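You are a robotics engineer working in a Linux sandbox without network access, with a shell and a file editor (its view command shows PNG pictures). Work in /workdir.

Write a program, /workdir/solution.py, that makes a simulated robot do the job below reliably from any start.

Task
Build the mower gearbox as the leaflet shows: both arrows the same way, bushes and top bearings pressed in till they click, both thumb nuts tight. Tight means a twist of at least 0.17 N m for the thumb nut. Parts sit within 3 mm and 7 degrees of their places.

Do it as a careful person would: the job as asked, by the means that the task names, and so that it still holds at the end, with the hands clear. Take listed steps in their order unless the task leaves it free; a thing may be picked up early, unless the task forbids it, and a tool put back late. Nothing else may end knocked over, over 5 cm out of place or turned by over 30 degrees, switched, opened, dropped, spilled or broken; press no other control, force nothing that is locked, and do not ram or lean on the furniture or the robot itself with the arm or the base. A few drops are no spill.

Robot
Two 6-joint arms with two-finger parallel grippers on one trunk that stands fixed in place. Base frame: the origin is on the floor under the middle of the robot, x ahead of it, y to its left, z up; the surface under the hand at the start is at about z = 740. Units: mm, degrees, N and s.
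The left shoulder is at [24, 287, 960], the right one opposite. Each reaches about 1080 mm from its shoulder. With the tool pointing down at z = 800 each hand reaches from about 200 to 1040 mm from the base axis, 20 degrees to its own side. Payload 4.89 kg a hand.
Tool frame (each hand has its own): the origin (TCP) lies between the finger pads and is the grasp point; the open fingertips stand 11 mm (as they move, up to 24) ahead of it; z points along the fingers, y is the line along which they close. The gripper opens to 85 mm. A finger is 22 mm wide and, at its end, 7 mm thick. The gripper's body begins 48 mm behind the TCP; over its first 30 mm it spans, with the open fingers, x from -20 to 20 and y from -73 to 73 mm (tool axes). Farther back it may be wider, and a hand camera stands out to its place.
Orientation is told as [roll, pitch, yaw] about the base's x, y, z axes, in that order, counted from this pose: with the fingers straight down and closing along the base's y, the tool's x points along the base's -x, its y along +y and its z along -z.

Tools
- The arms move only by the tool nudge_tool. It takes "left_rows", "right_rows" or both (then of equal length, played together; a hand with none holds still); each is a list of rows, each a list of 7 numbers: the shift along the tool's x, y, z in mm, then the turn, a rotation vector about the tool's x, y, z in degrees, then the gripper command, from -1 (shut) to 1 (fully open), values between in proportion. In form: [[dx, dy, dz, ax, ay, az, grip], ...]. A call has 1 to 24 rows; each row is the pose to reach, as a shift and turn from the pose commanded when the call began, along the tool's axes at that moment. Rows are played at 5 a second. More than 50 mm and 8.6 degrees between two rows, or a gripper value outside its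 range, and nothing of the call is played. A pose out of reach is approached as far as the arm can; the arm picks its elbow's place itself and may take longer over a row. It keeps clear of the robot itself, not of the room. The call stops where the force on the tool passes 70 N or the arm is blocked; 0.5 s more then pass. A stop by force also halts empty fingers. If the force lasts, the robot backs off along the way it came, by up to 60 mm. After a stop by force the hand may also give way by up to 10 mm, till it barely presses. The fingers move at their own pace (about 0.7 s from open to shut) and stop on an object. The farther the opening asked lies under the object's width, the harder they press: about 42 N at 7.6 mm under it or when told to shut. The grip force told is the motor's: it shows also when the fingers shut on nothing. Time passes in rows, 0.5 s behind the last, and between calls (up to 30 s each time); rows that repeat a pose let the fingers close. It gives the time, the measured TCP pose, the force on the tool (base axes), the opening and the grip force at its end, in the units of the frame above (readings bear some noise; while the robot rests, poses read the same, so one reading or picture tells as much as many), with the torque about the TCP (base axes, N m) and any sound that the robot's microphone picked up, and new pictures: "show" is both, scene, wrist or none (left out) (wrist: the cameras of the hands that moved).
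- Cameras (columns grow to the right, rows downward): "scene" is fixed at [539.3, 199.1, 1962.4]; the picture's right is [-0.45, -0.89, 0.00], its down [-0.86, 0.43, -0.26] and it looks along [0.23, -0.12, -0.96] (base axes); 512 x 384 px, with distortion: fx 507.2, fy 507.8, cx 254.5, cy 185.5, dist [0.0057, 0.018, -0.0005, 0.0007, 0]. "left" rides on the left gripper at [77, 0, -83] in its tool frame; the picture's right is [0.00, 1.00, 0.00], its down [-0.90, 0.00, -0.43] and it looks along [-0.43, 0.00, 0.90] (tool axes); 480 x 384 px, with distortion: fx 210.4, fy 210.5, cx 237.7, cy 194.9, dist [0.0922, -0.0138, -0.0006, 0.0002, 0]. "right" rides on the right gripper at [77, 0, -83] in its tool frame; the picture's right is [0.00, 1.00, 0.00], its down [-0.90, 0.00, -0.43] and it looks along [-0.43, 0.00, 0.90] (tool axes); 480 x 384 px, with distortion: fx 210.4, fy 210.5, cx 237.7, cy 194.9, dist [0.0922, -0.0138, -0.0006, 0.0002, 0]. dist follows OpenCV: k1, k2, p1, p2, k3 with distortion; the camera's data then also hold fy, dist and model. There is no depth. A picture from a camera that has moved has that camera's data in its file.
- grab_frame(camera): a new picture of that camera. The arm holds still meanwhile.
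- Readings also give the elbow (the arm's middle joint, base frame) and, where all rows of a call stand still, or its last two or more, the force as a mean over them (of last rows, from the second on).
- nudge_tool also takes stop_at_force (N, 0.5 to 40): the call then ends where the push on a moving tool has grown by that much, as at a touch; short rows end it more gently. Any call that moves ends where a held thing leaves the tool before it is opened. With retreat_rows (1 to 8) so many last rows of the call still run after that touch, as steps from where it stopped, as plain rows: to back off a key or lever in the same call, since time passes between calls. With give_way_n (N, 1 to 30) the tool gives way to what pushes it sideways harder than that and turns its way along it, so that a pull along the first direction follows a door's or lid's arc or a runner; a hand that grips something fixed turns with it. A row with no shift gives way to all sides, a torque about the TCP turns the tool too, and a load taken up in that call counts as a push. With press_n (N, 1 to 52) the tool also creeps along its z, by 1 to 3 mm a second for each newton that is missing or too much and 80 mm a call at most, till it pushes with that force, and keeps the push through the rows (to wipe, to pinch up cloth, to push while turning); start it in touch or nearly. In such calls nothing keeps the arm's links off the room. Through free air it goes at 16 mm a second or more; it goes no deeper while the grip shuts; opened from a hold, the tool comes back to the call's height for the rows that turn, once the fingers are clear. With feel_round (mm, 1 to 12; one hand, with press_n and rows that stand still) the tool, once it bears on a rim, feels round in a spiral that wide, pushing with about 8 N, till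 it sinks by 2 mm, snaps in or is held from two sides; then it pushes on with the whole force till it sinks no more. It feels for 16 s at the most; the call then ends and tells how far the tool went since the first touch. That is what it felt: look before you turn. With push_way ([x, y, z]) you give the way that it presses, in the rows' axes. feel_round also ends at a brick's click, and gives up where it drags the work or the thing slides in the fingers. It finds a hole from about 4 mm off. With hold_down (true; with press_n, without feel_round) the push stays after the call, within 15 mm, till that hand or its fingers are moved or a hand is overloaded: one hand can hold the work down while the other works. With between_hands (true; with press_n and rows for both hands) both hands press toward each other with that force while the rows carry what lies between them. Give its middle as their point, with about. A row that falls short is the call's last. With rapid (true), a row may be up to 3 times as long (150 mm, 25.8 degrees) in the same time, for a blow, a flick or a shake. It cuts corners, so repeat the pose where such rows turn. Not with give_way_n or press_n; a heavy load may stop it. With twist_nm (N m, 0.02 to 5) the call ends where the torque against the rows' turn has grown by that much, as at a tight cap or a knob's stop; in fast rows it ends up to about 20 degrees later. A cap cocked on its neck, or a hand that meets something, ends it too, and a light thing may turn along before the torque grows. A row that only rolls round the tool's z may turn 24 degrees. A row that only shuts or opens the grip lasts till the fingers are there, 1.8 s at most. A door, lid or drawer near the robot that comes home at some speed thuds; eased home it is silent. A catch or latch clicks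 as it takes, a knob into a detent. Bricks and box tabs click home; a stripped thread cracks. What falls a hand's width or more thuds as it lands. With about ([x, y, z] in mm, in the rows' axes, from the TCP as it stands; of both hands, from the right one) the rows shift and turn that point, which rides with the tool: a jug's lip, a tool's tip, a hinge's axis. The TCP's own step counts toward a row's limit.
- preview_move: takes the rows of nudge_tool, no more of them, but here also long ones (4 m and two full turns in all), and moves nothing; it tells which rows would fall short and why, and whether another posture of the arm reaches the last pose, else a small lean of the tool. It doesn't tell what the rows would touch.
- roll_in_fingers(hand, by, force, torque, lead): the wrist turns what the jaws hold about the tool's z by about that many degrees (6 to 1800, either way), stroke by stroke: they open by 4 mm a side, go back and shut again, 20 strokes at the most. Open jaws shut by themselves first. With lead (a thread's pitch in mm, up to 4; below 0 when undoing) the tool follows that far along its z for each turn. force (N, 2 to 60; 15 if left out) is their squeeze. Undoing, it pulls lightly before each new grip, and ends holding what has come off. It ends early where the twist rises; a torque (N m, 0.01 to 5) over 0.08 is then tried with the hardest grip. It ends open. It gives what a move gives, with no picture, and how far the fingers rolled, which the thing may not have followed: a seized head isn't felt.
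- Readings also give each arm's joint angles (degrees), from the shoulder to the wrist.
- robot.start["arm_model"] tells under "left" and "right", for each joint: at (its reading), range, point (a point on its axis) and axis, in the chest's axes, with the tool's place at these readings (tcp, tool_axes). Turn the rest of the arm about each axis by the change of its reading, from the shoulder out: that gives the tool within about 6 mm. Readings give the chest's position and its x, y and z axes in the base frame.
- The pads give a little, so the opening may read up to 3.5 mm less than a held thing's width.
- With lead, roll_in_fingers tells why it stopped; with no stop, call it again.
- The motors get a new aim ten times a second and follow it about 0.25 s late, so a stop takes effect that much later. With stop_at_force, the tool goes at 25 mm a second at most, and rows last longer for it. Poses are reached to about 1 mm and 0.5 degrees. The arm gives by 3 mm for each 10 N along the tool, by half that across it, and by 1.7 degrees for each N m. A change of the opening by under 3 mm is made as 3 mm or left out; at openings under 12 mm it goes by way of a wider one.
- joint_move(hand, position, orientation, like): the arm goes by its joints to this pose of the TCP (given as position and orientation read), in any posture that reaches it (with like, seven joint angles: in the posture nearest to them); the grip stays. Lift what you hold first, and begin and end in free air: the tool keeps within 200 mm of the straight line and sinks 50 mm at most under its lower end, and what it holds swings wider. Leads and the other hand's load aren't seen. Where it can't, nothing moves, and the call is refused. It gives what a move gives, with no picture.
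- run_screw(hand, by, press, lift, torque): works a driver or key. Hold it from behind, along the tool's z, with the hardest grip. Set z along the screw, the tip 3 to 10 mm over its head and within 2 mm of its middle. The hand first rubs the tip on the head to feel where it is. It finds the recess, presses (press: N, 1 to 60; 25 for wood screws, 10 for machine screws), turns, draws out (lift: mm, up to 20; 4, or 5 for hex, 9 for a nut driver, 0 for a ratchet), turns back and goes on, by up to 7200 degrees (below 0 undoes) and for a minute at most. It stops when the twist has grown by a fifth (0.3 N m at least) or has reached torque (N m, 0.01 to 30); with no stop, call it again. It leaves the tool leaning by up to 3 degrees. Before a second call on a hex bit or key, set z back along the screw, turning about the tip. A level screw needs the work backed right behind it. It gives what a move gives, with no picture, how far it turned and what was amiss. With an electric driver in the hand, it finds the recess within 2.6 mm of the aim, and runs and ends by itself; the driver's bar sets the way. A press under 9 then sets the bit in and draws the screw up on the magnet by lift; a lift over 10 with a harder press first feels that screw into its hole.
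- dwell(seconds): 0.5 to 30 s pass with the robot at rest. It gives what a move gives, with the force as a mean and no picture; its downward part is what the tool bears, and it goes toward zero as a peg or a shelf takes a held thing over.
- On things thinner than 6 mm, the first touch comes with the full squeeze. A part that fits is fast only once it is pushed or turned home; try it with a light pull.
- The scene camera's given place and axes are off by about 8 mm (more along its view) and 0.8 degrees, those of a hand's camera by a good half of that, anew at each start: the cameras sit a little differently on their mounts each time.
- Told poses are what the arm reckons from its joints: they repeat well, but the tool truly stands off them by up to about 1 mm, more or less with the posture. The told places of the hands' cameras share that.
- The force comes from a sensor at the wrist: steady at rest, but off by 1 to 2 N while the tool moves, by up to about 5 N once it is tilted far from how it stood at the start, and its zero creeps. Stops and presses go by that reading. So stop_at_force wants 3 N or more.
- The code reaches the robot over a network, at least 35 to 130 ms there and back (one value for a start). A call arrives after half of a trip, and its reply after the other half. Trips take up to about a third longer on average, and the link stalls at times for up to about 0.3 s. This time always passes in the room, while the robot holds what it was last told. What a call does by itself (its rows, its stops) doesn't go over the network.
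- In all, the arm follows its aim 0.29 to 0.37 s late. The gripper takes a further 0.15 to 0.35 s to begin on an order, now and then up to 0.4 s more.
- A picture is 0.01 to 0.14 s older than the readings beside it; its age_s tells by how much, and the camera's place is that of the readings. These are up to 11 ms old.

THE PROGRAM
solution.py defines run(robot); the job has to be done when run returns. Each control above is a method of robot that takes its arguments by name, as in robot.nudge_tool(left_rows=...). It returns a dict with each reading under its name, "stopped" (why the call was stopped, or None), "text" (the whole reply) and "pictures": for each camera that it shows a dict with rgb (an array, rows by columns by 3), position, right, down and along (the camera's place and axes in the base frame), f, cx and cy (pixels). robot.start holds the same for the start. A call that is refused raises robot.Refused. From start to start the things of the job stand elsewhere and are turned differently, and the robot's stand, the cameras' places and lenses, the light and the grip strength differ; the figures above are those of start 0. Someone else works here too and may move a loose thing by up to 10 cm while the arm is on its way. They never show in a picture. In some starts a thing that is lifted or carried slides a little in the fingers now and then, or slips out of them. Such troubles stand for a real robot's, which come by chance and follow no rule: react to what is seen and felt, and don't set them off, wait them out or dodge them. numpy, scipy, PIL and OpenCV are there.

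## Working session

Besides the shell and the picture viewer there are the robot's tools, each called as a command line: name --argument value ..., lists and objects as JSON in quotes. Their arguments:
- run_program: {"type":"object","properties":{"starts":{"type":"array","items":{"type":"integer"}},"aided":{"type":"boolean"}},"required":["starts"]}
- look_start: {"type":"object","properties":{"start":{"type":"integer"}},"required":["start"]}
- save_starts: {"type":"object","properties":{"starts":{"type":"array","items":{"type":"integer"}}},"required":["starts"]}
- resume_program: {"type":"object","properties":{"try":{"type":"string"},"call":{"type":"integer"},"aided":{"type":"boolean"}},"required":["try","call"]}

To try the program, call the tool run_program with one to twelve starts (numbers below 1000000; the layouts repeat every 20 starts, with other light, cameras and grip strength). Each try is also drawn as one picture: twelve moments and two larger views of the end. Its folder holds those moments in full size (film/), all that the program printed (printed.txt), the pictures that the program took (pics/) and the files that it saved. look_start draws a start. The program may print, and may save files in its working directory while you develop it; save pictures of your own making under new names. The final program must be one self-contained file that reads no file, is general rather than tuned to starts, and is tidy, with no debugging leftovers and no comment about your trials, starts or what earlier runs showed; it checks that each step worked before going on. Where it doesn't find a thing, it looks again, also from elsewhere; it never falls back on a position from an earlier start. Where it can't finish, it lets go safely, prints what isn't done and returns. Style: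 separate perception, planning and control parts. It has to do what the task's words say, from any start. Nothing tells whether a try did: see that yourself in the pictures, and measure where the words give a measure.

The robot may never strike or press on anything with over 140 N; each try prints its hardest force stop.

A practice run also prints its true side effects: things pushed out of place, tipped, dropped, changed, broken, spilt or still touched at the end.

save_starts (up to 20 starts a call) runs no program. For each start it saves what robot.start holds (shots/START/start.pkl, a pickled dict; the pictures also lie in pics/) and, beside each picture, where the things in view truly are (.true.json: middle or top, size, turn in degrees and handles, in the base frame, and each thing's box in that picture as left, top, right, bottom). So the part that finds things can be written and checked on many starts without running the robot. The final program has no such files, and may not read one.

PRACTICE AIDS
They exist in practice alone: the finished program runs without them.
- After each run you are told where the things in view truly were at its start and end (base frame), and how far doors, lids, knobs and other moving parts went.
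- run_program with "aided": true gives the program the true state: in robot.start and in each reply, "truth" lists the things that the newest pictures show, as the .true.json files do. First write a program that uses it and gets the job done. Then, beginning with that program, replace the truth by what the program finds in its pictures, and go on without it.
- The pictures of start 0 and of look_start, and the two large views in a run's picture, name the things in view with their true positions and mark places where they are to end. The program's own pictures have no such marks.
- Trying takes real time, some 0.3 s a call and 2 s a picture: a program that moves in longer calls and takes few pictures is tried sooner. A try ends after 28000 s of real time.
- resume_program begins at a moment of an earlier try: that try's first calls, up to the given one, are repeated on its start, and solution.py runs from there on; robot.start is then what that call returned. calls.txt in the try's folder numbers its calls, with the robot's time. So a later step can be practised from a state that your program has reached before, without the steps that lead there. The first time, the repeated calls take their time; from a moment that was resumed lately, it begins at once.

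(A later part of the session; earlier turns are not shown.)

```bash
cd /workdir; grep -v "  body\|  locate\|  lowered\|  bears\|  pressed" runs/030_start6/notes.txt | cut -c1-260 | sed -n 1,400p | grep -n "" | awk -F: '{print}' | grep -n "FORCED LOW SLIP" | head; grep -v "  body\|  bears\|  pressed" runs/030_start6/notes.txt | cut -c1-250 | awk '/STEP short shaft/{c++} c>=1' | head -130
```

```text
98:98:[686 1562] FORCED LOW SLIP spacer at 43.30146518283061
305:305:[2865 6067] FORCED LOW SLIP cover at 52.01879870159382
[426 868] STEP short shaft cpu 118
[434 878]   locate short shaft [918.07 131.91 746.  ] moved [0.22 0.08 0.  ]
[437 885]   picked left short shaft yaw -115 tilt -10 lean 0 w 10.1 [ 0.4 -0.2  0.4] tips 55.9
[441 896]   lowered 6.9 end 2.5 yaw 282 F [0.3 0.4 0. ] w 10.1
[443 899] STEP short shaft cpu 119
[451 909]   locate short shaft [936.79 167.37 746.  ] moved [0.21 0.19 0.  ]
[454 915]   picked left short shaft yaw -128 tilt -10 lean 0 w 9.7 [0.4 0.5 0. ] tips 55.8
[457 923] FORCED SLIP short shaft foot [800.25  -9.73 776.7 ] w 0.0 local [  1.4  -51.85  36.7 ]
[460 927] PRINT short shaft: the short shaft has slipped out of the fingers
[469 939]   rack None Frame(place=array([936.58, 167.17, 740.  ]), yaw=62.078920400586966)
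[469 939]   strays short shaft 3 last [800.63  -9.63 740.  ] [('short shaft [591.   47.8 741.3] yaw 89 tilt 88', 0.39, 0.96), ('short shaft [946.2 141.5 743.5] yaw 259 tilt 61', 0.34, 0.81)]
[475 980]   examined 3 short shaft [586.2  59.2 740. ] yaw 90 tilt 90 0.44 0.67 truth ([750.0, -20.0, 784.0], 0)
[481 993]   examined 3 short shaft [941.8 134.2 740.3] yaw 62 tilt 70 0.37 0.79 truth ([1061.0, -77.0, 745.0], 90)
[532 1066]   rack Frame(place=array([936.55, 167.22, 740.  ]), yaw=62.10055715618594) Frame(place=array([936.58, 167.17, 740.  ]), yaw=62.078920400586966)
[532 1066]   strays short shaft 24 last [800.63  -9.63 740.  ] [('short shaft [1061.5  -78.   740. ] yaw 80 tilt 91', 0.63, 1.35), ('short shaft [941.8 135.5 764.3] yaw 63 tilt 92', 0.35, 0.92), ('short shaft [968.5 179.  743.3] yaw 250 tilt 71', 0.3
[537 1112]   examined 2 short shaft [1061.5  -77.5  740. ] yaw 80 tilt 94 0.72 1.47 truth ([1061.0, -77.0, 745.0], 90)
[542 1127]   stroked right from [1061.99 -114.17  774.66] 210 -48 wanted [-25.5   44.17   0.  ] made [-25.69  44.57   0.  ]
[542 1127] PRINT short shaft: the short shaft could not be taken where it lay
[553 1154]   rack Frame(place=array([936.5 , 166.98, 740.  ]), yaw=62.249060260169124) Frame(place=array([936.55, 167.22, 740.  ]), yaw=62.10055715618594)
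[553 1154]   strays short shaft 3 last [1035.81  -32.93  740.  ] [('short shaft [1061.3  -77.9  740.3] yaw 80 tilt 91', 0.68, 1.3), ('short shaft [809.8 -74.  745. ] yaw 102 tilt 89', 0.71, 0.74), ('short shaft [956.8 181.2 741.8] yaw 222 tilt 68', 0
[557 1176]   examined 2 short shaft [1061.6  -77.4  740. ] yaw 80 tilt 93 0.73 1.35 truth ([1061.0, -77.0, 745.0], 90)
[562 1192]   stroked right from [1063.55 -116.7   773.21] 210 -48 wanted [-25.5   44.17   0.  ] made [-25.35  43.7    0.  ]
[562 1192] PRINT short shaft: the short shaft could not be taken where it lay
[573 1219]   rack Frame(place=array([936.53, 167.91, 740.  ]), yaw=62.23008972734577) Frame(place=array([936.5 , 166.98, 740.  ]), yaw=62.249060260169124)
[573 1219]   strays short shaft 3 last [1036.21  -33.73  740.  ] [('short shaft [1060.   -74.8  741. ] yaw 80 tilt 91', 0.7, 1.24), ('short shaft [809.8 -77.  744.3] yaw 101 tilt 91', 0.71, 0.74), ('short shaft [956. 176. 740.] yaw 210 tilt 56', 0.37
[577 1241]   examined 2 short shaft [1060.2  -74.8  740. ] yaw 80 tilt 92 0.73 1.26 truth ([1060.0, -74.0, 745.0], 90)
[582 1257]   stroked right from [1063.74 -116.61  772.23] 210 -48 wanted [-25.5   44.17   0.  ] made [-24.74  43.41   0.  ]
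[582 1257] PRINT short shaft: the short shaft could not be taken where it lay
[593 1284]   rack Frame(place=array([936.47, 167.46, 740.  ]), yaw=62.25095161315253) Frame(place=array([936.53, 167.91, 740.  ]), yaw=62.23008972734577)
[593 1284]   strays short shaft 3 last [1035.51  -31.34  740.  ] [('short shaft [1047.5  -52.5  740.3] yaw 78 tilt 88', 0.75, 1.65), ('short shaft [1052.   -29.8  740. ] yaw 81 tilt 90', 0.34, 0.89), ('short shaft [816.8 -82.5 740. ] yaw 119 tilt 69'
[600 1319]   examined 3 short shaft [1047.8  -52.5  740. ] yaw 78 tilt 88 0.77 1.67 truth ([1048.0, -52.0, 745.0], 90)
[606 1339]   stroked right from [1055.74 -102.16  766.8 ] 210 -48 wanted [-25.5   44.17   0.  ] made [-25.54  43.86  -0.  ]
[606 1339] PRINT short shaft: the short shaft could not be taken where it lay
[615 1358]   rack Frame(place=array([936.25, 166.13, 740.  ]), yaw=62.0799939037432) Frame(place=array([936.47, 167.46, 740.  ]), yaw=62.25095161315253)
[615 1358]   strays short shaft 3 last [1022.21   -8.64  740.  ] [('short shaft [1033.2  -42.2  740. ] yaw 61 tilt 90', 0.63, 1.53), ('short shaft [1039.   -31.1  740. ] yaw 62 tilt 91', 0.41, 1.13), ('short shaft [956.5 166.  740.1] yaw 227 tilt 57'
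[621 1392]   examined 3 short shaft [1032.8  -41.5  740. ] yaw 61 tilt 89 0.67 1.56 truth ([1033.0, -40.0, 745.0], 90)
[621 1392] FORCED STROKE short shaft [1032.8  -41.5  740. ] yaw 61 tilt 89 [ -76.49 -273.21    0.  ]
[626 1411]   stroked right from [1040.59  -74.67  766.8 ] 225 -48 wanted [-36.06  36.06   0.  ] made [-35.89  35.97   0.  ]
[626 1411] PRINT short shaft: the short shaft could not be taken where it lay
[635 1430]   rack Frame(place=array([936.35, 166.14, 740.  ]), yaw=62.065738093868475) Frame(place=array([936.25, 166.13, 740.  ]), yaw=62.0799939037432)
[635 1430]   strays short shaft 3 last [996.86  -5.53 740.  ] [('short shaft [1012.2  -22.5  740. ] yaw 38 tilt 92', 0.63, 1.54), ('short shaft [803.  -44.  743.8] yaw 100 tilt 92', 0.64, 0.97), ('short shaft [939.5 137.  741.1] yaw 234 tilt 69', 0.3
[643 1470]   examined 3 short shaft [1011.8  -21.5  740.5] yaw 38 tilt 90 0.68 1.56 truth ([1013.0, -21.0, 745.0], 90)
[647 1480]   picked right short shaft yaw 38 tilt 38.0 lean 90 w 9.7 [-0.5  0.4  3. ] tips -0.8
[651 1491]   lowered 1.6 end -3.5 yaw -71 F [ 0.2 -2.1  1. ] w 9.7
[653 1494]   set down [825. 150. 740.] -71 -52
[661 1509]   locate short shaft [824.74 149.93 740.  ] moved [-0.26 -0.07  0.  ]
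[664 1516]   picked left short shaft yaw 5 tilt 0 lean 0 w 10.1 [-0.1 -0.2  0.1] tips 57.2
[668 1528]   lowered 6.6 end 2.5 yaw 102 F [ 0.  -0.5  0.6] w 10.1
[670 1531] STEP spacer cpu 344
[678 1541]   locate spacer [866.76 317.82 740.  ] moved [ 0.2  -0.02  0.  ]
[681 1547]   picked left spacer yaw 122 tilt 0 lean 0 w 18.1 [-0.2 -0.7 -0.1] tips 3.5
[684 1559]   lowered 43.3 end 43.1 yaw 102 F [-0.2 -0.4  0.2] w 18.1
[686 1562] FORCED LOW SLIP spacer at 43.30146518283061
[688 1564] PRINT spacer: the spacer has slipped out of the fingers (low)
[697 1579]   strays spacer 3 last [741.82  20.18 740.  ] [('spacer [740.6  19.7 766. ] yaw 0 tilt 0', 0.32, 0.72), ('spacer [ 748.8 -241.5  740. ] yaw 83 tilt 87', 0.62, 0.84), ('spacer [628.8 -45.  740.1] yaw 14 tilt 91', 0.29, 0.73)]
[703 1594]   examined 3 spacer [740.8  19.9 766. ] yaw 0 tilt 0 0.4 0.98 truth ([741.0, 22.0, 772.0], 0)
[711 1613]   examined 3 spacer [ 747.8 -234.   742.1] yaw 74 tilt 91 0.21 -0.08 truth ([741.0, 22.0, 772.0], 0)
[760 1681]   strays spacer 24 last [741.82  20.18 740.  ] [('spacer [740.6  19.9 766. ] yaw 0 tilt 0', 0.41, 0.91), ('spacer [ 775.5 -372.5  740. ] yaw 0 tilt 0', 0.34, 0.89), ('spacer [1055.5  268.8  740. ] yaw 100 tilt 89', 0.26, 0.62)]
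[767 1707]   examined 3 spacer [ 776.2 -373.5  740. ] yaw 0 tilt 0 0.29 0.75 truth ([741.0, 22.0, 772.0], 0)
[774 1721]   examined 3 spacer [1056.2  269.8  740.4] yaw 106 tilt 90 0.44 0.96 truth ([741.0, 22.0, 772.0], 0)
[777 1726]   locate spacer None moved False
[777 1726] PRINT spacer: the spacer is not where it was
[786 1742]   strays spacer 3 last [740.82  19.93 766.  ] [('spacer [718.  157.8 740. ] yaw 109 tilt 99', 0.43, 0.9), ('spacer [739.6  19.5 772. ] yaw 0 tilt 0', 0.26, 0.77), ('spacer [714.  205.2 740. ] yaw 86 tilt 96', 0.38, 0.82)]
[792 1758]   examined 3 spacer [715.2 158.2 740. ] yaw 14 tilt 99 0.22 0.49 truth ([741.0, 22.0, 772.0], 0)
[798 1769]   examined 3 spacer [740.6  20.  766. ] yaw 0 tilt 0 0.43 1.26 truth ([741.0, 22.0, 772.0], 0)
[801 1773]   locate spacer None moved False
[801 1773] PRINT spacer: the spacer is not where it was
[810 1788]   strays spacer 3 last [740.62  20.03 766.  ] [('spacer [719.  158.2 740. ] yaw 103 tilt 96', 0.43, 0.87), ('spacer [714.2 205.  740. ] yaw 86 tilt 97', 0.4, 0.85), ('spacer [739.4  18.3 766. ] yaw 0 tilt 0', 0.26, 0.69)]
[816 1803]   examined 3 spacer [715.2 158.5 740. ] yaw 11 tilt 99 0.22 0.51 truth ([741.0, 22.0, 772.0], 0)
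[822 1815]   examined 3 spacer [709.2 210.8 740. ] yaw 11 tilt 97 0.25 0.51 truth ([741.0, 22.0, 772.0], 0)
[872 1886]   strays spacer 24 last [740.62  20.03 766.  ] [('spacer [738.9  20.5 766. ] yaw 0 tilt 0', 0.32, 0.77), ('spacer [ 748.4 -133.9  759.6] yaw 89 tilt 89', 0.26, 0.84), ('spacer [639.9 -95.9 740. ] yaw 20 tilt 87', 0.38, 0.7)]
[878 1906]   examined 3 spacer [740.4  19.8 766. ] yaw 0 tilt 0 0.29 0.87 truth ([741.0, 22.0, 772.0], 0)
[884 1919]   examined 3 spacer [ 758.4 -144.9  748.6] yaw 100 tilt 91 0.33 0.86 truth ([741.0, 22.0, 772.0], 0)
[887 1924]   locate spacer None moved False
[887 1924] PRINT spacer: the spacer is not where it was
[896 1940]   strays spacer 3 last [740.37  19.78 766.  ] [('spacer [740.9  20.3 766. ] yaw 0 tilt 0', 0.43, 1.02), ('spacer [717.8 158.  740. ] yaw 106 tilt 97', 0.35, 0.8), ('spacer [713.5 205.  740. ] yaw 89 tilt 97', 0.38, 0.81)]
[902 1958]   examined 3 spacer [740.1  19.8 766. ] yaw 0 tilt 0 0.27 0.83 truth ([741.0, 22.0, 772.0], 0)
[908 1971]   examined 3 spacer [715.  158.2 740. ] yaw 11 tilt 99 0.23 0.53 truth ([741.0, 22.0, 772.0], 0)
[958 2042]   strays spacer 24 last [740.37  19.78 766.  ] [('spacer [740.2  21.1 766. ] yaw 0 tilt 0', 0.36, 1.05), ('spacer [1051.5  265.5  741.6] yaw 9 tilt 97', 0.37, 0.9), ('spacer [ 775.8 -372.8  740. ] yaw 0 tilt 0', 0.34, 0.89)]
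[964 2060]   examined 3 spacer [1052.5  265.8  740. ] yaw 9 tilt 96 0.42 0.96 truth ([741.0, 22.0, 772.0], 0)
[971 2078]   examined 3 spacer [ 776.2 -373.   740. ] yaw 0 tilt 0 0.26 0.71 truth ([741.0, 22.0, 772.0], 0)
[971 2078] FORCED STROKE spacer [1052.5  265.8  740. ] yaw 9 tilt 96 [ 221.08 -354.15    0.  ]
[977 2095]   stroked left from [1058.99  291.79  768.55] 495 -35 wanted [-36.06 -36.06   0.  ] made [-36.19 -35.69   0.  ]
[977 2095] PRINT spacer: the spacer could not be taken where it lay
[986 2109]   strays spacer 3 last [1016.31  230.06  740.  ] [('spacer [1058.2  270.5  740. ] yaw 111 tilt 94', 0.38, 0.92), ('spacer [942.  136.5 766.5] yaw 149 tilt 93', 0.47, 0.8), ('spacer [977.2 203.  765.5] yaw 149 tilt 93', 0.36, 0.76)]
[992 2124]   examined 3 spacer [1057.5  268.8  741.5] yaw 103 tilt 89 0.41 0.93 truth ([741.0, 22.0, 772.0], 0)
[998 2136]   examined 3 spacer [932.8 131.8 764.7] yaw 23 tilt 79 0.12 -0.06 truth ([741.0, 22.0, 772.0], 0)
[1048 2207]   strays spacer 24 last [1016.31  230.06  740.  ] [('spacer [739.7  19.9 766. ] yaw 0 tilt 0', 0.4, 1.09), ('spacer [ 775.5 -373.2  740. ] yaw 0 tilt 0', 0.32, 0.83), ('spacer [1056.5  268.   740. ] yaw 100 tilt 89', 0.26, 0.63)]
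[1054 2226]   examined 3 spacer [740.4  20.1 766. ] yaw 0 tilt 0 0.42 1.14 truth ([741.0, 22.0, 772.0], 0)
[1057 2231]   locate spacer None moved False
[1057 2231] PRINT spacer: the spacer is not where it was
[1066 2246]   strays spacer 3 last [740.45  20.15 766.  ] [('spacer [718.2 158.  740. ] yaw 106 tilt 94', 0.43, 0.88), ('spacer [740.2  19.6 766. ] yaw 0 tilt 0', 0.32, 0.79), ('spacer [713.8 205.2 740. ] yaw 86 tilt 100', 0.4, 0.84)]
[1072 2261]   examined 3 spacer [715.2 158.  740. ] yaw 11 tilt 99 0.22 0.49 truth ([741.0, 22.0, 772.0], 0)
[1078 2274]   examined 3 spacer [739.2  18.4 766. ] yaw 0 tilt 0 0.29 0.8 truth ([741.0, 22.0, 772.0], 0)
[1128 2345]   strays spacer 24 last [740.45  20.15 766.  ] [('spacer [738.2  20.6 766. ] yaw 0 tilt 0', 0.36, 0.8), ('spacer [ 747.7 -133.6  759.1] yaw 91 tilt 89', 0.27, 0.82), ('spacer [639.7 -95.4 740. ] yaw 17 tilt 87', 0.37, 0.71)]
[1134 2366]   examined 3 spacer [ 737.2 -144.1  743.6] yaw 40 tilt 77 0.24 0.58 truth ([741.0, 22.0, 772.0], 0)
[1140 2378]   examined 3 spacer [640.7 -98.6 740. ] yaw 26 tilt 94 0.35 0.73 truth ([741.0, 22.0, 772.0], 0)
[1146 2389]   strays spacer 3 last [740.45  20.15 766.  ] [('spacer [718.8 158.2 740. ] yaw 103 tilt 96', 0.42, 0.88), ('spacer [713.8 205.2 740. ] yaw 89 tilt 99', 0.41, 0.85), ('spacer [739.2  18.4 766. ] yaw 0 tilt 0', 0.29, 0.73)]
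[1152 2404]   examined 3 spacer [715.  158.5 740. ] yaw 11 tilt 99 0.23 0.54 truth ([741.0, 22.0, 772.0], 0)
[1158 2416]   examined 3 spacer [709.8 210.8 740. ] yaw 9 tilt 99 0.23 0.44 truth ([741.0, 22.0, 772.0], 0)
[1161 2420]   locate spacer None moved False
[1161 2420] PRINT spacer: the spacer is not where it was
[1170 2435]   strays spacer 3 last [739.2  18.4 766. ] [('spacer [739.9  18.6 766. ] yaw 0 tilt 0', 0.31, 0.71), ('spacer [713.8 205.2 740. ] yaw 89 tilt 97', 0.36, 0.8), ('spacer [ 645.2 -100.5  741.7] yaw 9 tilt 96', 0.38, 0.68)]
[1176 2451]   examined 3 spacer [740.7  20.1 766. ] yaw 0 tilt 0 0.46 1.08 truth ([741.0, 22.0, 772.0], 0)
[1179 2455]   locate spacer None moved False
[1179 2455] PRINT spacer: the spacer is not where it was
[1188 2468]   strays spacer 3 last [740.7   20.15 766.  ] [('spacer [740.7  19.9 766. ] yaw 0 tilt 0', 0.41, 0.98), ('spacer [ 726.9 -128.1  744.6] yaw 11 tilt 89', 0.31, 0.97), ('spacer [715.  162.2 740. ] yaw 14 tilt 100', 0.38, 0.9)]
[1194 2487]   examined 3 spacer [740.2  19.9 766. ] yaw 0 tilt 0 0.32 0.93 truth ([741.0, 22.0, 772.0], 0)
[1200 2500]   examined 3 spacer [ 727.9 -125.9  742.3] yaw 11 tilt 76 0.3 1.06 truth ([741.0, 22.0, 772.0], 0)
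[1206 2525]   stroked right from [ 707.98 -117.54  784.11] 585 -20 wanted [ 53.74 -53.74   0.  ] made [ 54.22 -54.16  -0.  ]
[1206 2525] PRINT spacer: the spacer could not be taken where it lay
[1215 2544]   strays spacer 3 last [ 782.17 -180.01  742.3 ] [('spacer [ 773.5 -367.8  740. ] yaw 86 tilt 87', 0.39, 0.89), ('spacer [ 622.8 -275.5  740. ] yaw 0 tilt 0', 0.29, 0.8), ('spacer [739.9  16.6 766.8] yaw 140 tilt 90', 0.27, 0.79)]
[1223 2566]   examined 3 spacer [ 772.2 -372.2  740. ] yaw 0 tilt 77 0.33 0.9 truth ([741.0, 22.0, 772.0], 0)
[1229 2578]   examined 3 spacer [ 620.8 -278.2  740. ] yaw 0 tilt 0 0.19 0.41 truth ([741.0, 22.0, 772.0], 0)
[1278 2645]   strays spacer 24 last [ 782.17 -180.01  742.3 ] [('spacer [ 775.5 -373.   740. ] yaw 0 tilt 0', 0.34, 0.91), ('spacer [ 625.8 -276.5  740. ] yaw 40 tilt 103', 0.29, 0.75), ('spacer [740.2  21.1 766. ] yaw 0 tilt 0', 0.33, 0.74)]
[1285 2669]   examined 3 spacer [ 771.8 -373.5  740. ] yaw 9 tilt 81 0.34 0.92 truth ([741.0, 22.0, 772.0], 0)
[1291 2681]   examined 3 spacer [ 620.8 -278.8  740. ] yaw 0 tilt 0 0.2 0.58 truth ([741.0, 22.0, 772.0], 0)
[1298 2694] PRINT spacer: the fingers did not find the spacer
[1309 2721]   strays spacer 3 last [ 771.75 -373.5   740.  ] [('spacer [ 776.  -372.5  740. ] yaw 0 tilt 0', 0.33, 0.92), ('spacer [ 732.9 -132.1  755.4] yaw 17 tilt 84', 0.39, 0.79), ('spacer [ 628.2 -281.8  740. ] yaw 0 tilt 0', 0.3, 0.74)]
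[1315 2738]   examined 3 spacer [ 775.  -375.2  740. ] yaw 114 tilt 80 0.24 0.56 truth ([741.0, 22.0, 772.0], 0)
[1321 2749]   examined 3 spacer [ 734.9 -129.4  754.4] yaw 29 tilt 91 0.19 0.66 truth ([741.0, 22.0, 772.0], 0)
[1370 2816]   strays spacer 24 last [ 771.75 -373.5   740.  ] [('spacer [ 771.7 -140.6  744.6] yaw 100 tilt 91', 0.43, 1.19), ('spacer [740.   19.8 766. ] yaw 0 tilt 0', 0.38, 1.12), ('spacer [ 740.7 -145.6  744.5] yaw 94 tilt 93', 0.41, 0.93)]
[1376 2837]   examined 3 spacer [ 771.4 -140.4  742. ] yaw 100 tilt 79 0.23 0.83 truth ([741.0, 22.0, 772.0], 0)
[1382 2850]   examined 3 spacer [739.5  18.8 766. ] yaw 0 tilt 0 0.29 0.94 truth ([741.0, 22.0, 772.0], 0)
[1385 2854]   locate spacer None moved False
[1385 2854] PRINT spacer: the spacer is not where it was
[1394 2868]   strays spacer 3 last [739.5   18.75 766.  ] [('spacer [718.5 158.  740. ] yaw 106 tilt 97', 0.43, 0.9), ('spacer [714. 205. 740.] yaw 86 tilt 99', 0.42, 0.85), ('spacer [739.7  18.1 766. ] yaw 0 tilt 0', 0.27, 0.74)]
[1400 2885]   examined 3 spacer [717.  158.8 740. ] yaw 20 tilt 81 0.19 0.43 truth ([741.0, 22.0, 772.0], 0)
[1406 2897]   examined 3 spacer [714.  207.2 740. ] yaw 66 tilt 80 0.26 0.44 truth ([741.0, 22.0, 772.0], 0)
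[1456 2968]   strays spacer 24 last [739.5   18.75 766.  ] [('spacer [740.2  21.1 766. ] yaw 0 tilt 0', 0.4, 0.84), ('spacer [ 748.2 -133.6  759.1] yaw 89 tilt 89', 0.3, 0.81), ('spacer [639.9 -95.9 740. ] yaw 20 tilt 87', 0.36, 0.7)]
```

```bash
cd /workdir; cat > dev/n.sh <<'EOF'
#!/bin/bash
# n.sh run from to : compact notes between two call numbers
awk -v a=$2 -v b=$3 '{c=substr($1,2)+0} c>=a && c<=b' /workdir/runs/$1/notes.txt | grep -v "  body\|  rack\|  strays" | cut -c1-${4:-200}
EOF
chmod +x dev/n.sh; for s in 6 7 8 9 10 11; do echo == $s; grep "FORCED\|SKIPPED\|BUG" runs/030_start$s/notes.txt | cut -c1-150; done
```

```text
== 6
[180 322] FORCED SLIP bush foot [826.8  -99.3  777.93] w 0.0 local [-93.04 -59.83  37.93]
[198 367] FORCED STROKE bush [ 833.5 -130.6  740. ] yaw 0 tilt 180 [-125.01  -60.12    0.  ]
[309 622] FORCED SLIP dowel foot [738.76  75.92 843.7 ] w 0.0 local [ 98.01  -8.68 103.7 ]
[457 923] FORCED SLIP short shaft foot [800.25  -9.73 776.7 ] w 0.0 local [  1.4  -51.85  36.7 ]
[621 1392] FORCED STROKE short shaft [1032.8  -41.5  740. ] yaw 61 tilt 89 [ -76.49 -273.21    0.  ]
[686 1562] FORCED LOW SLIP spacer at 43.30146518283061
[971 2078] FORCED STROKE spacer [1052.5  265.8  740. ] yaw 9 tilt 96 [ 221.08 -354.15    0.  ]
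[1755 3518] PRINT SKIPPED spacer it went wrong too often
[1787 3580] FORCED SLIP double gear foot [766.22  29.07 864.2 ] w 0.0 local [ 46.44 -26.31 124.2 ]
[1805 3640] FORCED STROKE double gear [800.2  39.8 740.2] yaw 20 tilt 154 [ 50.11 -61.79   0.19]
[1906 3873] FORCED SLIP small gear foot [741.03  20.26 850.8 ] w 0.0 local [ 43.18   0.05 110.8 ]
[1924 3920] FORCED STROKE small gear [741.2  44.6 758. ] yaw 0 tilt 0 [66.96 -4.93 18.  ]
[2850 6031] PRINT SKIPPED small gear it went wrong too often
[2865 6067] FORCED LOW SLIP cover at 52.01879870159382
[2930 6333] FORCED SLIP thumb nut foot [ 755.19 -202.81  774.2 ] w 0.0 local [-181.48   31.75   34.2 ]
[3078 6752] FORCED SLIP pulley foot [739.36  23.54 863.6 ] w 0.0 local [ 43.42   0.21 123.6 ]
[3152 6908] FORCED STROKE pulley [794.5 250.2 740. ] yaw 24 tilt 148 [ 253.81 -100.63    0.  ]
[3703 8087] PRINT SKIPPED pulley the pulley cannot be found
== 7
[228 400] FORCED LOW SLIP dowel at 11.500133996628279
[384 674] PRINT SKIPPED dowel the dowel cannot be found
[400 712] FORCED LOW SLIP dowel at 89.60004051374187
[838 1492] PRINT SKIPPED dowel the dowel cannot be found
[872 1565] FORCED LOW SLIP short shaft at 25.201917569006014
[1542 3413] PRINT SKIPPED short shaft it went wrong too often
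== 8
[129 222] FORCED LOW SLIP bush at 20.100941345699425
[332 683] FORCED STROKE bush [938.2  74.5 740. ] yaw 0 tilt 180 [  40.78 -160.76    0.  ]
[410 869] FORCED SLIP bush foot [778.89 -15.47 826.2 ] w 0.0 local [-43.34   0.4   86.2 ]
[512 1082] FORCED SLIP dowel foot [790.33  47.07 783.4 ] w 0.0 local [ 18.52 -12.09  43.4 ]
[530 1115] FORCED STROKE dowel [959.3 150.9 741.5] yaw 126 tilt 90 [ 116.68 -184.43    1.5 ]
[606 1281] FORCED SLIP long shaft foot [777.68  71.58 813.7 ] w 0.0 local [43.04  0.04 73.7 ]
[705 1507] FORCED STROKE long shaft [896.  281.8 764.8] yaw 70 tilt 89 [ 249.19 -125.16   24.76]
[2038 4689] PRINT SKIPPED long shaft it went wrong too often
== 9
[104 172] FORCED SLIP bush foot [ 853.54 -143.78  777.7 ] w 0.0 local [29.71 10.61 37.7 ]
[122 216] FORCED STROKE bush [809.2 -71.5 740. ] yaw 0 tilt 180 [-9.68 85.67  0.  ]
[450 929] FORCED SLIP long shaft foot [ 865.71 -144.84  786.  ] w 0.0 local [41.93  8.77 46.  ]
[533 1124] FORCED STROKE long shaft [ 860.5 -118.6  758. ] yaw 0 tilt 0 [38.48 35.34 18.  ]
[609 1329] FORCED SLIP short shaft foot [833.54 -95.78 776.5 ] w 0.0 local [12.91 59.78 36.5 ]
[792 1798] FORCED SLIP short shaft foot [800.29 -79.86 776.51] w 0.0 local [-19.2   77.97  36.51]
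[810 1861] FORCED STROKE short shaft [762.3 -82.4 740.5] yaw 32 tilt 90 [-57.29  77.99   0.47]
[901 2109] FORCED LOW SLIP spacer at 41.39822107997611
[1073 2402] FORCED STROKE spacer [ 703.2 -344.1  740. ] yaw 146 tilt 97 [-133.51 -179.39    0.  ]
[1915 3923] PRINT SKIPPED spacer it went wrong too often
[1929 3953] FORCED SLIP large gear foot [798.1  -93.22 822.2 ] w 0.0 local [-22.86  65.12  82.2 ]
[2019 4144] FORCED LOW SLIP cover at 83.1812143967644
[2055 4213] FORCED SLIP thumb nut foot [ 910.65 -151.37  843.3 ] w 0.0 local [ 86.29  -0.07 103.3 ]
[2117 4468] FORCED LOW SLIP thumb nut at 89.900015682343
[2289 4969] FORCED SLIP top bearing foot [ 829.24 -173.21  844.7 ] w 0.0 local [  3.84 -17.38 104.7 ]
[2375 5143] FORCED SLIP pulley foot [ 855.47 -187.22  865.  ] w 0.0 local [ 29.22 -32.32 125.  ]
== 10
[167 301] FORCED LOW SLIP bush at 22.59888421776884
[292 634] FORCED STROKE bush [707.8 324.5 740. ] yaw 224 tilt 91 [282.12  37.52   0.  ]
[376 824] FORCED SLIP bush foot [769.55   1.54 787.7 ] w 0.0 local [-43.09  -0.78  47.7 ]
[394 869] FORCED STROKE bush [787.8  40.3 756.6] yaw 192 tilt 91 [ -5.23 -20.81  16.59]
[483 1072] FORCED LOW SLIP dowel at 96.30007863098558
[582 1261] FORCED STROKE dowel [ 733.8 -564.2  740. ] yaw 166 tilt 80 [-606.81   61.28    0.  ]
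[1480 2921] PRINT SKIPPED dowel the dowel cannot be found
[1664 3345] FORCED LOW SLIP short shaft at 29.198935612836067
[2078 4437] FORCED STROKE short shaft [1063.2 -704.   740. ] yaw 130 tilt 94 [-761.49 -260.81    0.  ]
[2859 6543] PRINT SKIPPED short shaft it went wrong too often
== 11
[131 230] FORCED SLIP bush foot [734.17  56.01 778.7 ] w 0.0 local [ 4.25 53.36 38.7 ]
[305 562] FORCED SLIP bush foot [681.23   9.5  788.1 ] w 0.0 local [-43.32   0.35  48.1 ]
[419 782] FORCED SLIP long shaft foot [766.37  -1.   786.3 ] w 0.0 local [43.05  0.55 46.3 ]
[507 990] FORCED LOW SLIP short shaft at 17.30049896822959
[2065 5162] PRINT SKIPPED short shaft it went wrong too often
```

```bash
cd /workdir; echo "== 7"; dev/n.sh 030_start7 195 420 190 | head -50; echo ...; dev/n.sh 030_start7 400 560 190 | head -24;  echo ...; dev/n.sh 030_start7 860 1100 190 | head -50
```

```text
== 7
[197 335] PRINT dowel: the fingers did not find the dowel
[212 368]   examined 3 dowel [754.2 391.  740. ] yaw 0 tilt 0 0.81 1.39 truth ([754.0, 391.0, 751.0], 0)
[219 379]   locate dowel [678.74 236.48 740.  ] moved [-0.06 -0.5   0.  ]
[222 386]   picked left dowel yaw 146 tilt 0 lean 0 w 11.5 [ 0.7 -0.5  0.4] tips 12.9
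[226 398]   lowered 11.5 end 11.5 yaw 141 F [-0.5 -0.4  0. ] w 11.5
[228 400] FORCED LOW SLIP dowel at 11.500133996628279
[230 402] PRINT dowel: the dowel has slipped out of the fingers (low)
[245 435]   examined 3 dowel [748.5 411.5 740. ] yaw 38 tilt 96 0.17 0.03 truth ([754.0, 391.0, 751.0], 0)
[251 446]   examined 3 dowel [624.8 152.2 740. ] yaw 96 tilt 102 0.21 0.49 truth ([681.0, 139.0, 758.0], 0)
[308 539]   examined 3 dowel [623.8 -77.2 740. ] yaw 84 tilt 84 0.21 0.44 truth ([681.0, 139.0, 758.0], 0)
[315 556]   examined 3 dowel [ 733.8 -463.8  740. ] yaw -9 tilt 95 0.25 0.59 truth ([681.0, 139.0, 758.0], 0)
[328 591]   examined 3 dowel [716. 365. 740.] yaw 100 tilt 85 0.23 0.58 truth ([754.0, 391.0, 751.0], 0)
[335 607]   examined 3 dowel [880.5 -62.8 740. ] yaw 0 tilt 0 0.12 -0.32 truth ([681.0, 139.0, 758.0], 0)
[384 674]   examined 24 dowel [1048.5 -631.8  740. ] yaw 40 tilt 94 0.41 0.65 truth ([681.0, 139.0, 758.0], 0)
[384 674] PRINT SKIPPED dowel the dowel cannot be found
[384 674] STEP dowel cpu 83
[391 693]   locate dowel [754.59 391.19 740.  ] moved [0.34 0.19 0.  ]
[394 699]   picked left dowel yaw 144 tilt 0 lean 0 w 11.5 [ 0.4 -0.5  0.2] tips 13.2
[398 709]   lowered 89.6 end 89.6 yaw 141 F [-0.4 -0.4 -0.6] w 11.5
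[400 712] FORCED LOW SLIP dowel at 89.60004051374187
[402 714] PRINT dowel: the dowel has slipped out of the fingers (low)
[418 754]   examined 3 dowel [ 777.5 -173.2  740. ] yaw 51 tilt 88 0.23 0.36 truth ([824.0, 24.0, 758.0], 0)
...
[400 712] FORCED LOW SLIP dowel at 89.60004051374187
[402 714] PRINT dowel: the dowel has slipped out of the fingers (low)
[418 754]   examined 3 dowel [ 777.5 -173.2  740. ] yaw 51 tilt 88 0.23 0.36 truth ([824.0, 24.0, 758.0], 0)
[424 765]   examined 3 dowel [586.  193.8 740.8] yaw 91 tilt 88 0.16 -0.05 truth ([681.0, 139.0, 758.0], 0)
[480 861]   examined 3 dowel [ 735.2 -463.2  740. ] yaw 169 tilt 81 0.31 0.73 truth ([824.0, 24.0, 758.0], 0)
[482 865]   examined 25 dowel [1071.8 -669.   740. ] yaw 58 tilt 88 0.24 0.32 truth ([824.0, 24.0, 758.0], 0)
[494 893]   examined 3 dowel [622.  -77.8 740. ] yaw 98 tilt 99 0.15 0.32 truth ([824.0, 24.0, 758.0], 0)
[546 978]   examined 25 dowel [1072.8 -592.2  740.1] yaw -4 tilt 84 0.21 0.16 truth ([824.0, 24.0, 758.0], 0)
[553 992] PRINT dowel: the fingers did not find the dowel
...
[863 1545]   locate short shaft [917.91 405.56 746.  ] moved [ 0.15 -0.13  0.  ]
[866 1552]   picked left short shaft yaw -67 tilt 0 lean 0 w 9.6 [-0.3 -0.8  0.2] tips 56.8
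[870 1563]   lowered 25.2 end 25.1 yaw 321 F [-0.6 -0.4 -0.5] w 9.6
[872 1565] FORCED LOW SLIP short shaft at 25.201917569006014
[874 1568] PRINT short shaft: the short shaft has slipped out of the fingers (low)
[889 1622]   examined 3 short shaft [586.8 137.  740. ] yaw 90 tilt 91 0.37 0.45 truth ([748.0, 86.0, 784.0], 0)
[895 1637]   examined 3 short shaft [670.6  90.5 744.5] yaw 141 tilt 90 0.37 0.83 truth ([748.0, 86.0, 784.0], 0)
[951 1750]   examined 3 short shaft [700.6  65.3 744. ] yaw 141 tilt 89 0.46 0.79 truth ([748.0, 86.0, 784.0], 0)
[957 1766]   examined 3 short shaft [686.9  75.8 744.5] yaw 141 tilt 90 0.47 0.87 truth ([748.0, 86.0, 784.0], 0)
[962 1792]   stroked left from [669.56  71.13 777.3 ] 555 -48 wanted [ 19.67 -73.41   0.  ] made [ 19.54 -73.93  -0.  ]
[962 1792] PRINT short shaft: the short shaft could not be taken where it lay
[977 1847]   examined 3 short shaft [641.5 223.2 741.6] yaw 271 tilt 67 0.13 -0.23 truth ([748.0, 86.0, 784.0], 0)
[984 1864]   examined 3 short shaft [679.5  82.5 740.8] yaw 141 tilt 93 0.51 0.63 truth ([748.0, 86.0, 784.0], 0)
[1039 1980]   examined 2 short shaft [1060.8 -735.8  740. ] yaw 180 tilt 90 0.24 0.24 truth ([748.0, 86.0, 784.0], 0)
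[1039 1980]   examined 24 short shaft [1085.8 -598.5  740. ] yaw 0 tilt 0 0.42 0.83 truth ([748.0, 86.0, 784.0], 0)
[1051 2033]   examined 3 short shaft [654.5 250.5 743.1] yaw 102 tilt 59 0.18 -0.08 truth ([748.0, 86.0, 784.0], 0)
[1057 2045]   examined 3 short shaft [712.  209.8 740.9] yaw 299 tilt 56 0.14 -0.22 truth ([748.0, 86.0, 784.0], 0)
[1065 2063]   locate short shaft [920.9  365.72 746.  ] moved [-0.43  0.02  0.  ]
[1068 2070]   picked left short shaft yaw 65 tilt 0 lean 0 w 10.1 [-0.4 -0.2  0.8] tips 55.8
[1070 2077]    !! left nudge_tool [749.6, 87.9, 858.2] [2.7, 3.7, 2.0] 10.1 ['pop']  []
[1072 2080]   lowered 30.7 end 2.5 yaw 321 F [4.5 5.9 0. ] w 10.3
[1074 2082]   lowered 31.2 end 2.5 yaw 321 F [ 6.1  5.3 -0.5] w 10.3
[1076 2084]   lowered 31.3 end 2.5 yaw 321 F [ 3.5  6.1 -0.6] w 10.3
[1078 2086]   lowered 31.6 end 2.5 yaw 321 F [ 3.8  5.1 -0.9] w 10.1
[1081 2091]   lowered 27.9 end 2.5 yaw 321 F [ 2.4  3.3 -0.5] w 10.1
[1083 2107]    !! left nudge_tool [760.4, 92.1, 845.8] [0.0, 1.3, 7.3] 9.6 []  []
[1085 2109]   lowered 26.0 end 2.5 yaw 321 F [ 0.3 -0.8  2.7] w 9.6
[1086 2110] PRINT short shaft: the short shaft does not go into its place
[1089 2118]   lowered -1.0 end -3.5 yaw -48 F [-0.1 -0.1  0.6] w 9.6
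[1091 2121]   set down [837. 174. 740.] -48 0
[1099 2130]   locate short shaft None moved False
[1099 2130] PRINT short shaft: the short shaft is not where it was
```

```bash
cd /workdir; echo "== 11"; dev/n.sh 030_start11 125 720 190 | grep -v "locate\|STEP" | head -75
```

```text
== 11
[128 221]   picked left bush yaw -3 tilt 0 lean 0 w 21.1 [ 0.3 -0.3  0.1] tips 10.8
[131 230] FORCED SLIP bush foot [734.17  56.01 778.7 ] w 0.0 local [ 4.25 53.36 38.7 ]
[134 234] PRINT bush: the bush has slipped out of the fingers
[149 274]   examined 3 bush [744.9 103.3 740. ] yaw 0 tilt 0 0.38 0.91 truth ([745.0, 103.0, 759.0], 0)
[155 287]   examined 3 bush [772.2 -87.2 741.3] yaw 176 tilt 74 0.12 -0.16 truth ([767.0, -1.0, 757.0], 0)
[216 396]   picked left bush yaw 75 tilt 0 lean 0 w 20.8 [-0.2 -0.1  0.8] tips 10.3
[220 405]    !! left nudge_tool [723.7, 4.0, 782.1] [-1.5, -0.3, 3.5] 20.8 [] stopped in row 1 (left hand): the force on the tool passed its limit at 70 N (the readings are from after the st
[220 405]   lowered 7.5 end 5.0 yaw 353 F [-1.5 -0.3  3.5] w 20.8
[227 415]   bears 7.12 F [ 0.1 -0.4  0.5] w 13.6
[230 418] PRINT bush: the bush did not click
[236 427]   bears 7.42 F [-1.1  0.2  3.2] w 13.6
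[239 430] PRINT bush: the bush did not click
[254 470]   examined 3 bush [727.7   3.4 750. ] yaw 0 tilt 0 0.7 2.18 truth ([726.0, 4.0, 763.0], 29)
[260 482]   picked left bush yaw -7 tilt 0 lean 0 w 20.8 [-0.1 -0.3  0.7] tips 10.4
[263 490]   lowered -2.1 end -3.5 yaw -8 F [-0.3 -0.1  3.4] w 20.8
[265 492]   set down [729. -90. 740.] -8 0
[276 508]   picked left bush yaw 2 tilt 0 lean 0 w 22.1 [ 0.3 -0.5  0.8] tips 10.3
[280 517]   lowered 9.1 end 5.0 yaw 353 F [-0.1 -0.6  0.5] w 22.1
[287 528]   bears 0.92 F [-0.1 -0.4  0.8] w 13.6
[288 530]    !! left nudge_tool [723.3, 3.7, 790.1] [-6.4, 2.8, 21.6] 14.1 ['snap']  []
[288 530]   pressed True 25.72 F [-6.4  2.8 21.6] w 14.1
[302 554]   picked right bush yaw -104 tilt -10 lean 0 w 20.8 [-0.2 -0.4  2. ] tips 9.8
[305 562] FORCED SLIP bush foot [681.23   9.5  788.1 ] w 0.0 local [-43.32   0.35  48.1 ]
[308 565] PRINT bush: the bush has slipped out of the fingers
[323 604]   examined 3 bush [720.2   2.8 766. ] yaw 0 tilt 0 0.79 1.67 truth ([720.0, 3.0, 775.0], 0)
[329 615]   picked right bush yaw 173 tilt 0 lean 0 w 21.6 [0.  0.  1.3] tips 3.6
[333 624]   lowered -0.1 end -3.5 yaw 176 F [ 0.6 -0.1  1.3] w 21.6
[335 626]   set down [717. -90. 740.] 176 0
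[346 645]   picked right bush yaw 181 tilt 0 lean 0 w 22.1 [-0.8 -0.5  1.7] tips 10.3
[350 657]   lowered 9.6 end 5.0 yaw 353 F [ 0.9  0.3 -0.4] w 22.1
[357 667]   bears 1.02 F [-0.4 -0.3  1.5] w 13.6
[358 669]    !! right nudge_tool [681.5, 9.7, 789.9] [-4.6, -2.0, 21.7] 14.1 ['snap']  []
[358 669]   pressed True 25.52 F [-4.6 -2.  21.7] w 14.1
[372 689]   picked right dowel yaw -46 tilt 0 lean 0 w 11.5 [0.1 0.  1.7] tips 11.9
[376 697]   lowered 86.3 end 2.5 yaw 353 F [ 0.7 -0.4  0.4] w 11.5
[379 706]   lowered 7.0 end 2.5 yaw 353 F [-3.7 -3.   1.7] w 11.5
[393 730]   picked left dowel yaw 89 tilt 0 lean 0 w 12.0 [-0.6 -0.6  0.5] tips 13.0
[398 743]   lowered 61.2 end 2.5 yaw 353 F [-0.3 -0.2  0.1] w 12.0
[401 747]   lowered 37.2 end 2.5 yaw 353 F [ 2.5 -1.3 -0.5] w 12.0
[403 752]   lowered 7.0 end 2.5 yaw 353 F [-1.  -0.7  1.1] w 12.0
[416 773]   picked left long shaft yaw 0 tilt 0 lean 0 w 9.6 [-1.  -0.5  0.8] tips 75.8
[419 782] FORCED SLIP long shaft foot [766.37  -1.   786.3 ] w 0.0 local [43.05  0.55 46.3 ]
[422 786] PRINT long shaft: the long shaft has slipped out of the fingers
[437 838]   examined 3 long shaft [732.2  95.2 741. ] yaw 154 tilt 90 0.67 1.45 truth ([733.0, 95.0, 745.0], 90)
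[443 852]   picked left large gear yaw 62 tilt 0 lean 0 w 21.1 [-0.9  0.1  1. ] tips 13.2
[445 856]    !! left nudge_tool [820.3, 166.1, 831.8] [-0.9, -0.5, 0.3] 0.0 [] stopped in row 7 (left hand): the held thing left the tool []
[448 860] PRINT long shaft: the large gear has slipped out of the fingers
[463 907]   examined 3 large gear [792.8 146.4 740. ] yaw 0 tilt 0 0.63 1.36 truth ([793.0, 147.0, 752.0], 0)
[467 917]   picked left long shaft yaw 334 tilt 38.0 lean 90 w 9.9 [-0.6  0.3  6.6] tips -1.3
[471 928]   lowered 0.5 end -3.5 yaw -74 F [ 0.7  0.3 -0.2] w 9.9
[473 931]   set down [729. 354. 740.] -74 -52
[484 948]   picked left long shaft yaw -69 tilt 0 lean 0 w 9.9 [-0.7  0.   0.5] tips 76.1
[489 961]   lowered 6.8 end 2.5 yaw 533 F [-0.3 -0.1  0.9] w 9.9
[502 979]   picked left short shaft yaw -170 tilt 0 lean 0 w 9.6 [-0.7 -0.3  0.6] tips 56.8
[505 988]   lowered 17.3 end 17.7 yaw 533 F [-0.6  0.3  0.2] w 9.6
[507 990] FORCED LOW SLIP short shaft at 17.30049896822959
[509 992] PRINT short shaft: the short shaft has slipped out of the fingers (low)
[524 1048]   examined 3 short shaft [582.8  63.2 740. ] yaw 88 tilt 91 0.23 0.31 truth ([724.0, 4.0, 784.0], 0)
[530 1062]   examined 3 short shaft [711.8 190.2 740. ] yaw 97 tilt 92 0.18 0.17 truth ([826.0, 255.0, 783.0], 0)
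[588 1174]   examined 3 short shaft [ 951.5 -425.2  781.5] yaw 112 tilt 90 0.36 0.84 truth ([724.0, 4.0, 784.0], 0)
[594 1188]   examined 3 short shaft [ 957.  -441.5  780.5] yaw 111 tilt 92 0.35 0.81 truth ([724.0, 4.0, 784.0], 0)
[606 1243]   examined 3 short shaft [585.8  66.8 740. ] yaw 91 tilt 87 0.34 0.58 truth ([724.0, 4.0, 784.0], 0)
[613 1265]   examined 3 short shaft [845.2 247.  765. ] yaw 50 tilt 91 0.35 0.82 truth ([826.0, 255.0, 783.0], 0)
[613 1265] PRINT short shaft: the short shaft could not be taken where it lay
[629 1336]   examined 3 short shaft [ 957.2 -443.8  779.5] yaw 110 tilt 90 0.4 0.84 truth ([724.0, 4.0, 784.0], 0)
[635 1350]   examined 3 short shaft [ 945.2 -410.2  778.8] yaw 110 tilt 91 0.35 0.83 truth ([724.0, 4.0, 784.0], 0)
[691 1460]   examined 3 short shaft [ 944.  -416.8  742.1] yaw 123 tilt 58 0.37 0.82 truth ([724.0, 4.0, 784.0], 0)
[698 1480]   examined 3 short shaft [857.5 261.8 761.1] yaw 50 tilt 86 0.35 0.76 truth ([826.0, 255.0, 783.0], 0)
[705 1497] PRINT short shaft: the short shaft could not be taken where it lay
```

```bash
cd /workdir; echo "== 9"; grep -n "held up" runs/030_start9/notes.txt | head -2; dev/n.sh 030_start9 1500 1925 330 | grep -v "locate\|STEP" | tail -45 | cut -c1-330
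```

```text
== 9
272:[1832 3752] PRINT spacer: the left arm is held up on its way
277:[1846 3781] PRINT spacer: the left arm is held up on its way
[1832 3752]    !! left nudge_tool [868.9, 552.6, 1008.4] [0.8, 0.0, -1.8] 33.6 [] stopped in row 5 (left hand): the arm was blocked []
[1832 3752] PRINT spacer: the left arm is held up on its way
[1844 3779]    !! left nudge_tool [999.3, 592.5, 860.4] [-0.5, 0.1, -4.4] 85.2 [] stopped in row 5 (left hand): the arm was blocked []
[1845 3780]    !! left nudge_tool [1000.9, 583.1, 856.1] [-1.0, 0.3, -4.2] 85.2 [] stopped in row 4 (left hand): the arm was blocked []
[1846 3781]    !! left nudge_tool [1000.8, 579.5, 852.7] [-1.0, 0.3, -4.4] 85.2 [] stopped in row 4 (left hand): the arm was blocked (forearm on something outside) []
[1846 3781] PRINT spacer: the left arm is held up on its way
[1847 3782]    !! left nudge_tool [1002.1, 579.6, 877.6] [-0.7, 0.1, -4.1] 85.2 [] stopped in row 3 (left hand): the arm was blocked []
[1848 3784]    !! left nudge_tool [983.5, 573.1, 995.0] [-0.8, 0.0, -3.3] 85.2 [] stopped in row 7 (left hand): the arm was blocked []
[1849 3786]    !! left nudge_tool [960.7, 567.5, 997.7] [-0.3, 0.0, -3.5] 85.2 [] stopped in row 5 (left hand): the arm was blocked []
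[1849 3786] PRINT spacer: the left arm is held up on its way
[1850 3787]    !! left nudge_tool [947.9, 563.9, 996.2] [-0.4, -0.1, -3.3] 85.2 [] stopped in row 4 (left hand): the arm was blocked (forearm on something outside) []
[1861 3814]    !! left nudge_tool [998.9, 592.3, 858.8] [-0.4, 0.4, -4.4] 85.2 [] stopped in row 5 (left hand): the arm was blocked []
[1862 3815]    !! left nudge_tool [999.4, 589.3, 856.8] [-0.6, 0.0, -4.3] 85.2 [] stopped in row 4 (left hand): the arm was blocked (forearm on something outside) []
[1863 3816]    !! left nudge_tool [999.3, 584.9, 854.7] [-0.9, 0.7, -4.2] 85.2 [] stopped in row 4 (left hand): the arm was blocked (forearm on something outside) []
[1863 3816] PRINT spacer: the left arm is held up on its way
[1864 3818]    !! left nudge_tool [1000.0, 584.9, 889.6] [-0.7, -0.2, -3.9] 85.2 [] stopped in row 3 (left hand): the arm was blocked []
[1865 3819]    !! left nudge_tool [984.7, 580.5, 997.3] [-0.8, 0.4, -3.7] 85.2 [] stopped in row 6 (left hand): the arm was blocked (forearm on something outside) []
[1866 3821]    !! left nudge_tool [975.0, 575.2, 995.4] [-0.5, 0.6, -4.0] 85.2 [] stopped in row 4 (left hand): the arm was blocked (forearm on something outside) []
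[1866 3821] PRINT spacer: the left arm is held up on its way
[1867 3822]    !! left nudge_tool [962.2, 571.5, 997.7] [-0.4, -0.1, -3.6] 85.2 [] stopped in row 4 (left hand): the arm was blocked []
[1878 3848]    !! left nudge_tool [998.6, 593.4, 859.9] [-0.8, 0.0, -4.2] 85.2 [] stopped in row 5 (left hand): the arm was blocked []
[1879 3851]    !! left nudge_tool [1001.0, 571.3, 856.6] [-0.8, 0.1, -4.5] 85.2 [] stopped in row 4 (left hand): the arm was blocked (forearm on something outside) []
[1880 3852]    !! left nudge_tool [1003.7, 567.9, 854.8] [-0.7, 0.3, -4.2] 85.2 [] stopped in row 4 (left hand): the arm was blocked []
[1880 3852] PRINT spacer: the left arm is held up on its way
[1881 3853]    !! left nudge_tool [1004.1, 567.8, 927.8] [-0.2, 0.4, -4.4] 85.2 [] stopped in row 4 (left hand): the arm was blocked []
[1882 3855]    !! left nudge_tool [974.0, 561.5, 994.5] [-0.4, 0.2, -3.4] 85.2 [] stopped in row 6 (left hand): the arm was blocked []
[1893 3881]    !! left nudge_tool [999.2, 591.4, 861.0] [-0.5, -1.0, -3.9] 85.2 [] stopped in row 5 (left hand): the arm was blocked []
[1894 3883]    !! left nudge_tool [1000.6, 583.5, 856.4] [-1.2, 0.3, -4.1] 85.2 [] stopped in row 4 (left hand): the arm was blocked (forearm on something outside) []
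[1895 3884]    !! left nudge_tool [1000.2, 578.3, 853.1] [-0.9, 0.4, -4.1] 85.2 [] stopped in row 4 (left hand): the arm was blocked (forearm on something outside) []
[1895 3884] PRINT spacer: the left arm is held up on its way
[1896 3885]    !! left nudge_tool [1000.0, 578.3, 863.5] [-0.6, 0.3, -4.0] 85.2 [] stopped in row 3 (left hand): the arm was blocked []
[1897 3887]    !! left nudge_tool [989.3, 575.0, 998.1] [-0.9, 0.2, -3.6] 85.2 [] stopped in row 7 (left hand): the arm was blocked []
[1898 3888]    !! left nudge_tool [969.8, 569.6, 997.6] [-0.4, 0.8, -3.8] 85.2 [] stopped in row 5 (left hand): the arm was blocked []
[1898 3888] PRINT spacer: the left arm is held up on its way
[1899 3890]    !! left nudge_tool [930.8, 564.5, 997.8] [-0.5, -0.1, -3.1] 85.2 [] stopped in row 5 (left hand): the arm was blocked []
[1910 3917]    !! left nudge_tool [999.0, 592.8, 860.0] [-0.8, -0.1, -4.4] 85.2 [] stopped in row 5 (left hand): the arm was blocked []
[1911 3918]    !! left nudge_tool [998.7, 591.2, 858.4] [-0.5, -0.1, -4.2] 85.2 [] stopped in row 4 (left hand): the arm was blocked []
[1912 3919]    !! left nudge_tool [999.0, 589.1, 857.3] [-0.6, 0.8, -4.0] 85.2 [] stopped in row 4 (left hand): the arm was blocked []
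[1912 3919] PRINT spacer: the left arm is held up on its way
[1913 3920]    !! left nudge_tool [999.6, 589.1, 889.2] [-0.4, 0.4, -4.8] 85.2 [] stopped in row 3 (left hand): the arm was blocked []
[1914 3921]    !! left nudge_tool [999.9, 588.2, 898.1] [-0.4, -0.3, -4.3] 85.2 [] stopped in row 2 (left hand): the arm was blocked []
[1915 3923]    !! left nudge_tool [989.2, 583.1, 997.0] [-0.5, 0.4, -4.2] 85.2 [] stopped in row 6 (left hand): the arm was blocked (forearm on something outside) []
[1915 3923] PRINT spacer: the left arm is held up on its way
[1915 3923] PRINT SKIPPED spacer it went wrong too often
[1925 3943]   picked left large gear yaw 141 tilt -10 lean 0 w 22.0 [ 0.  -0.1 -1.7] tips 12.7
```

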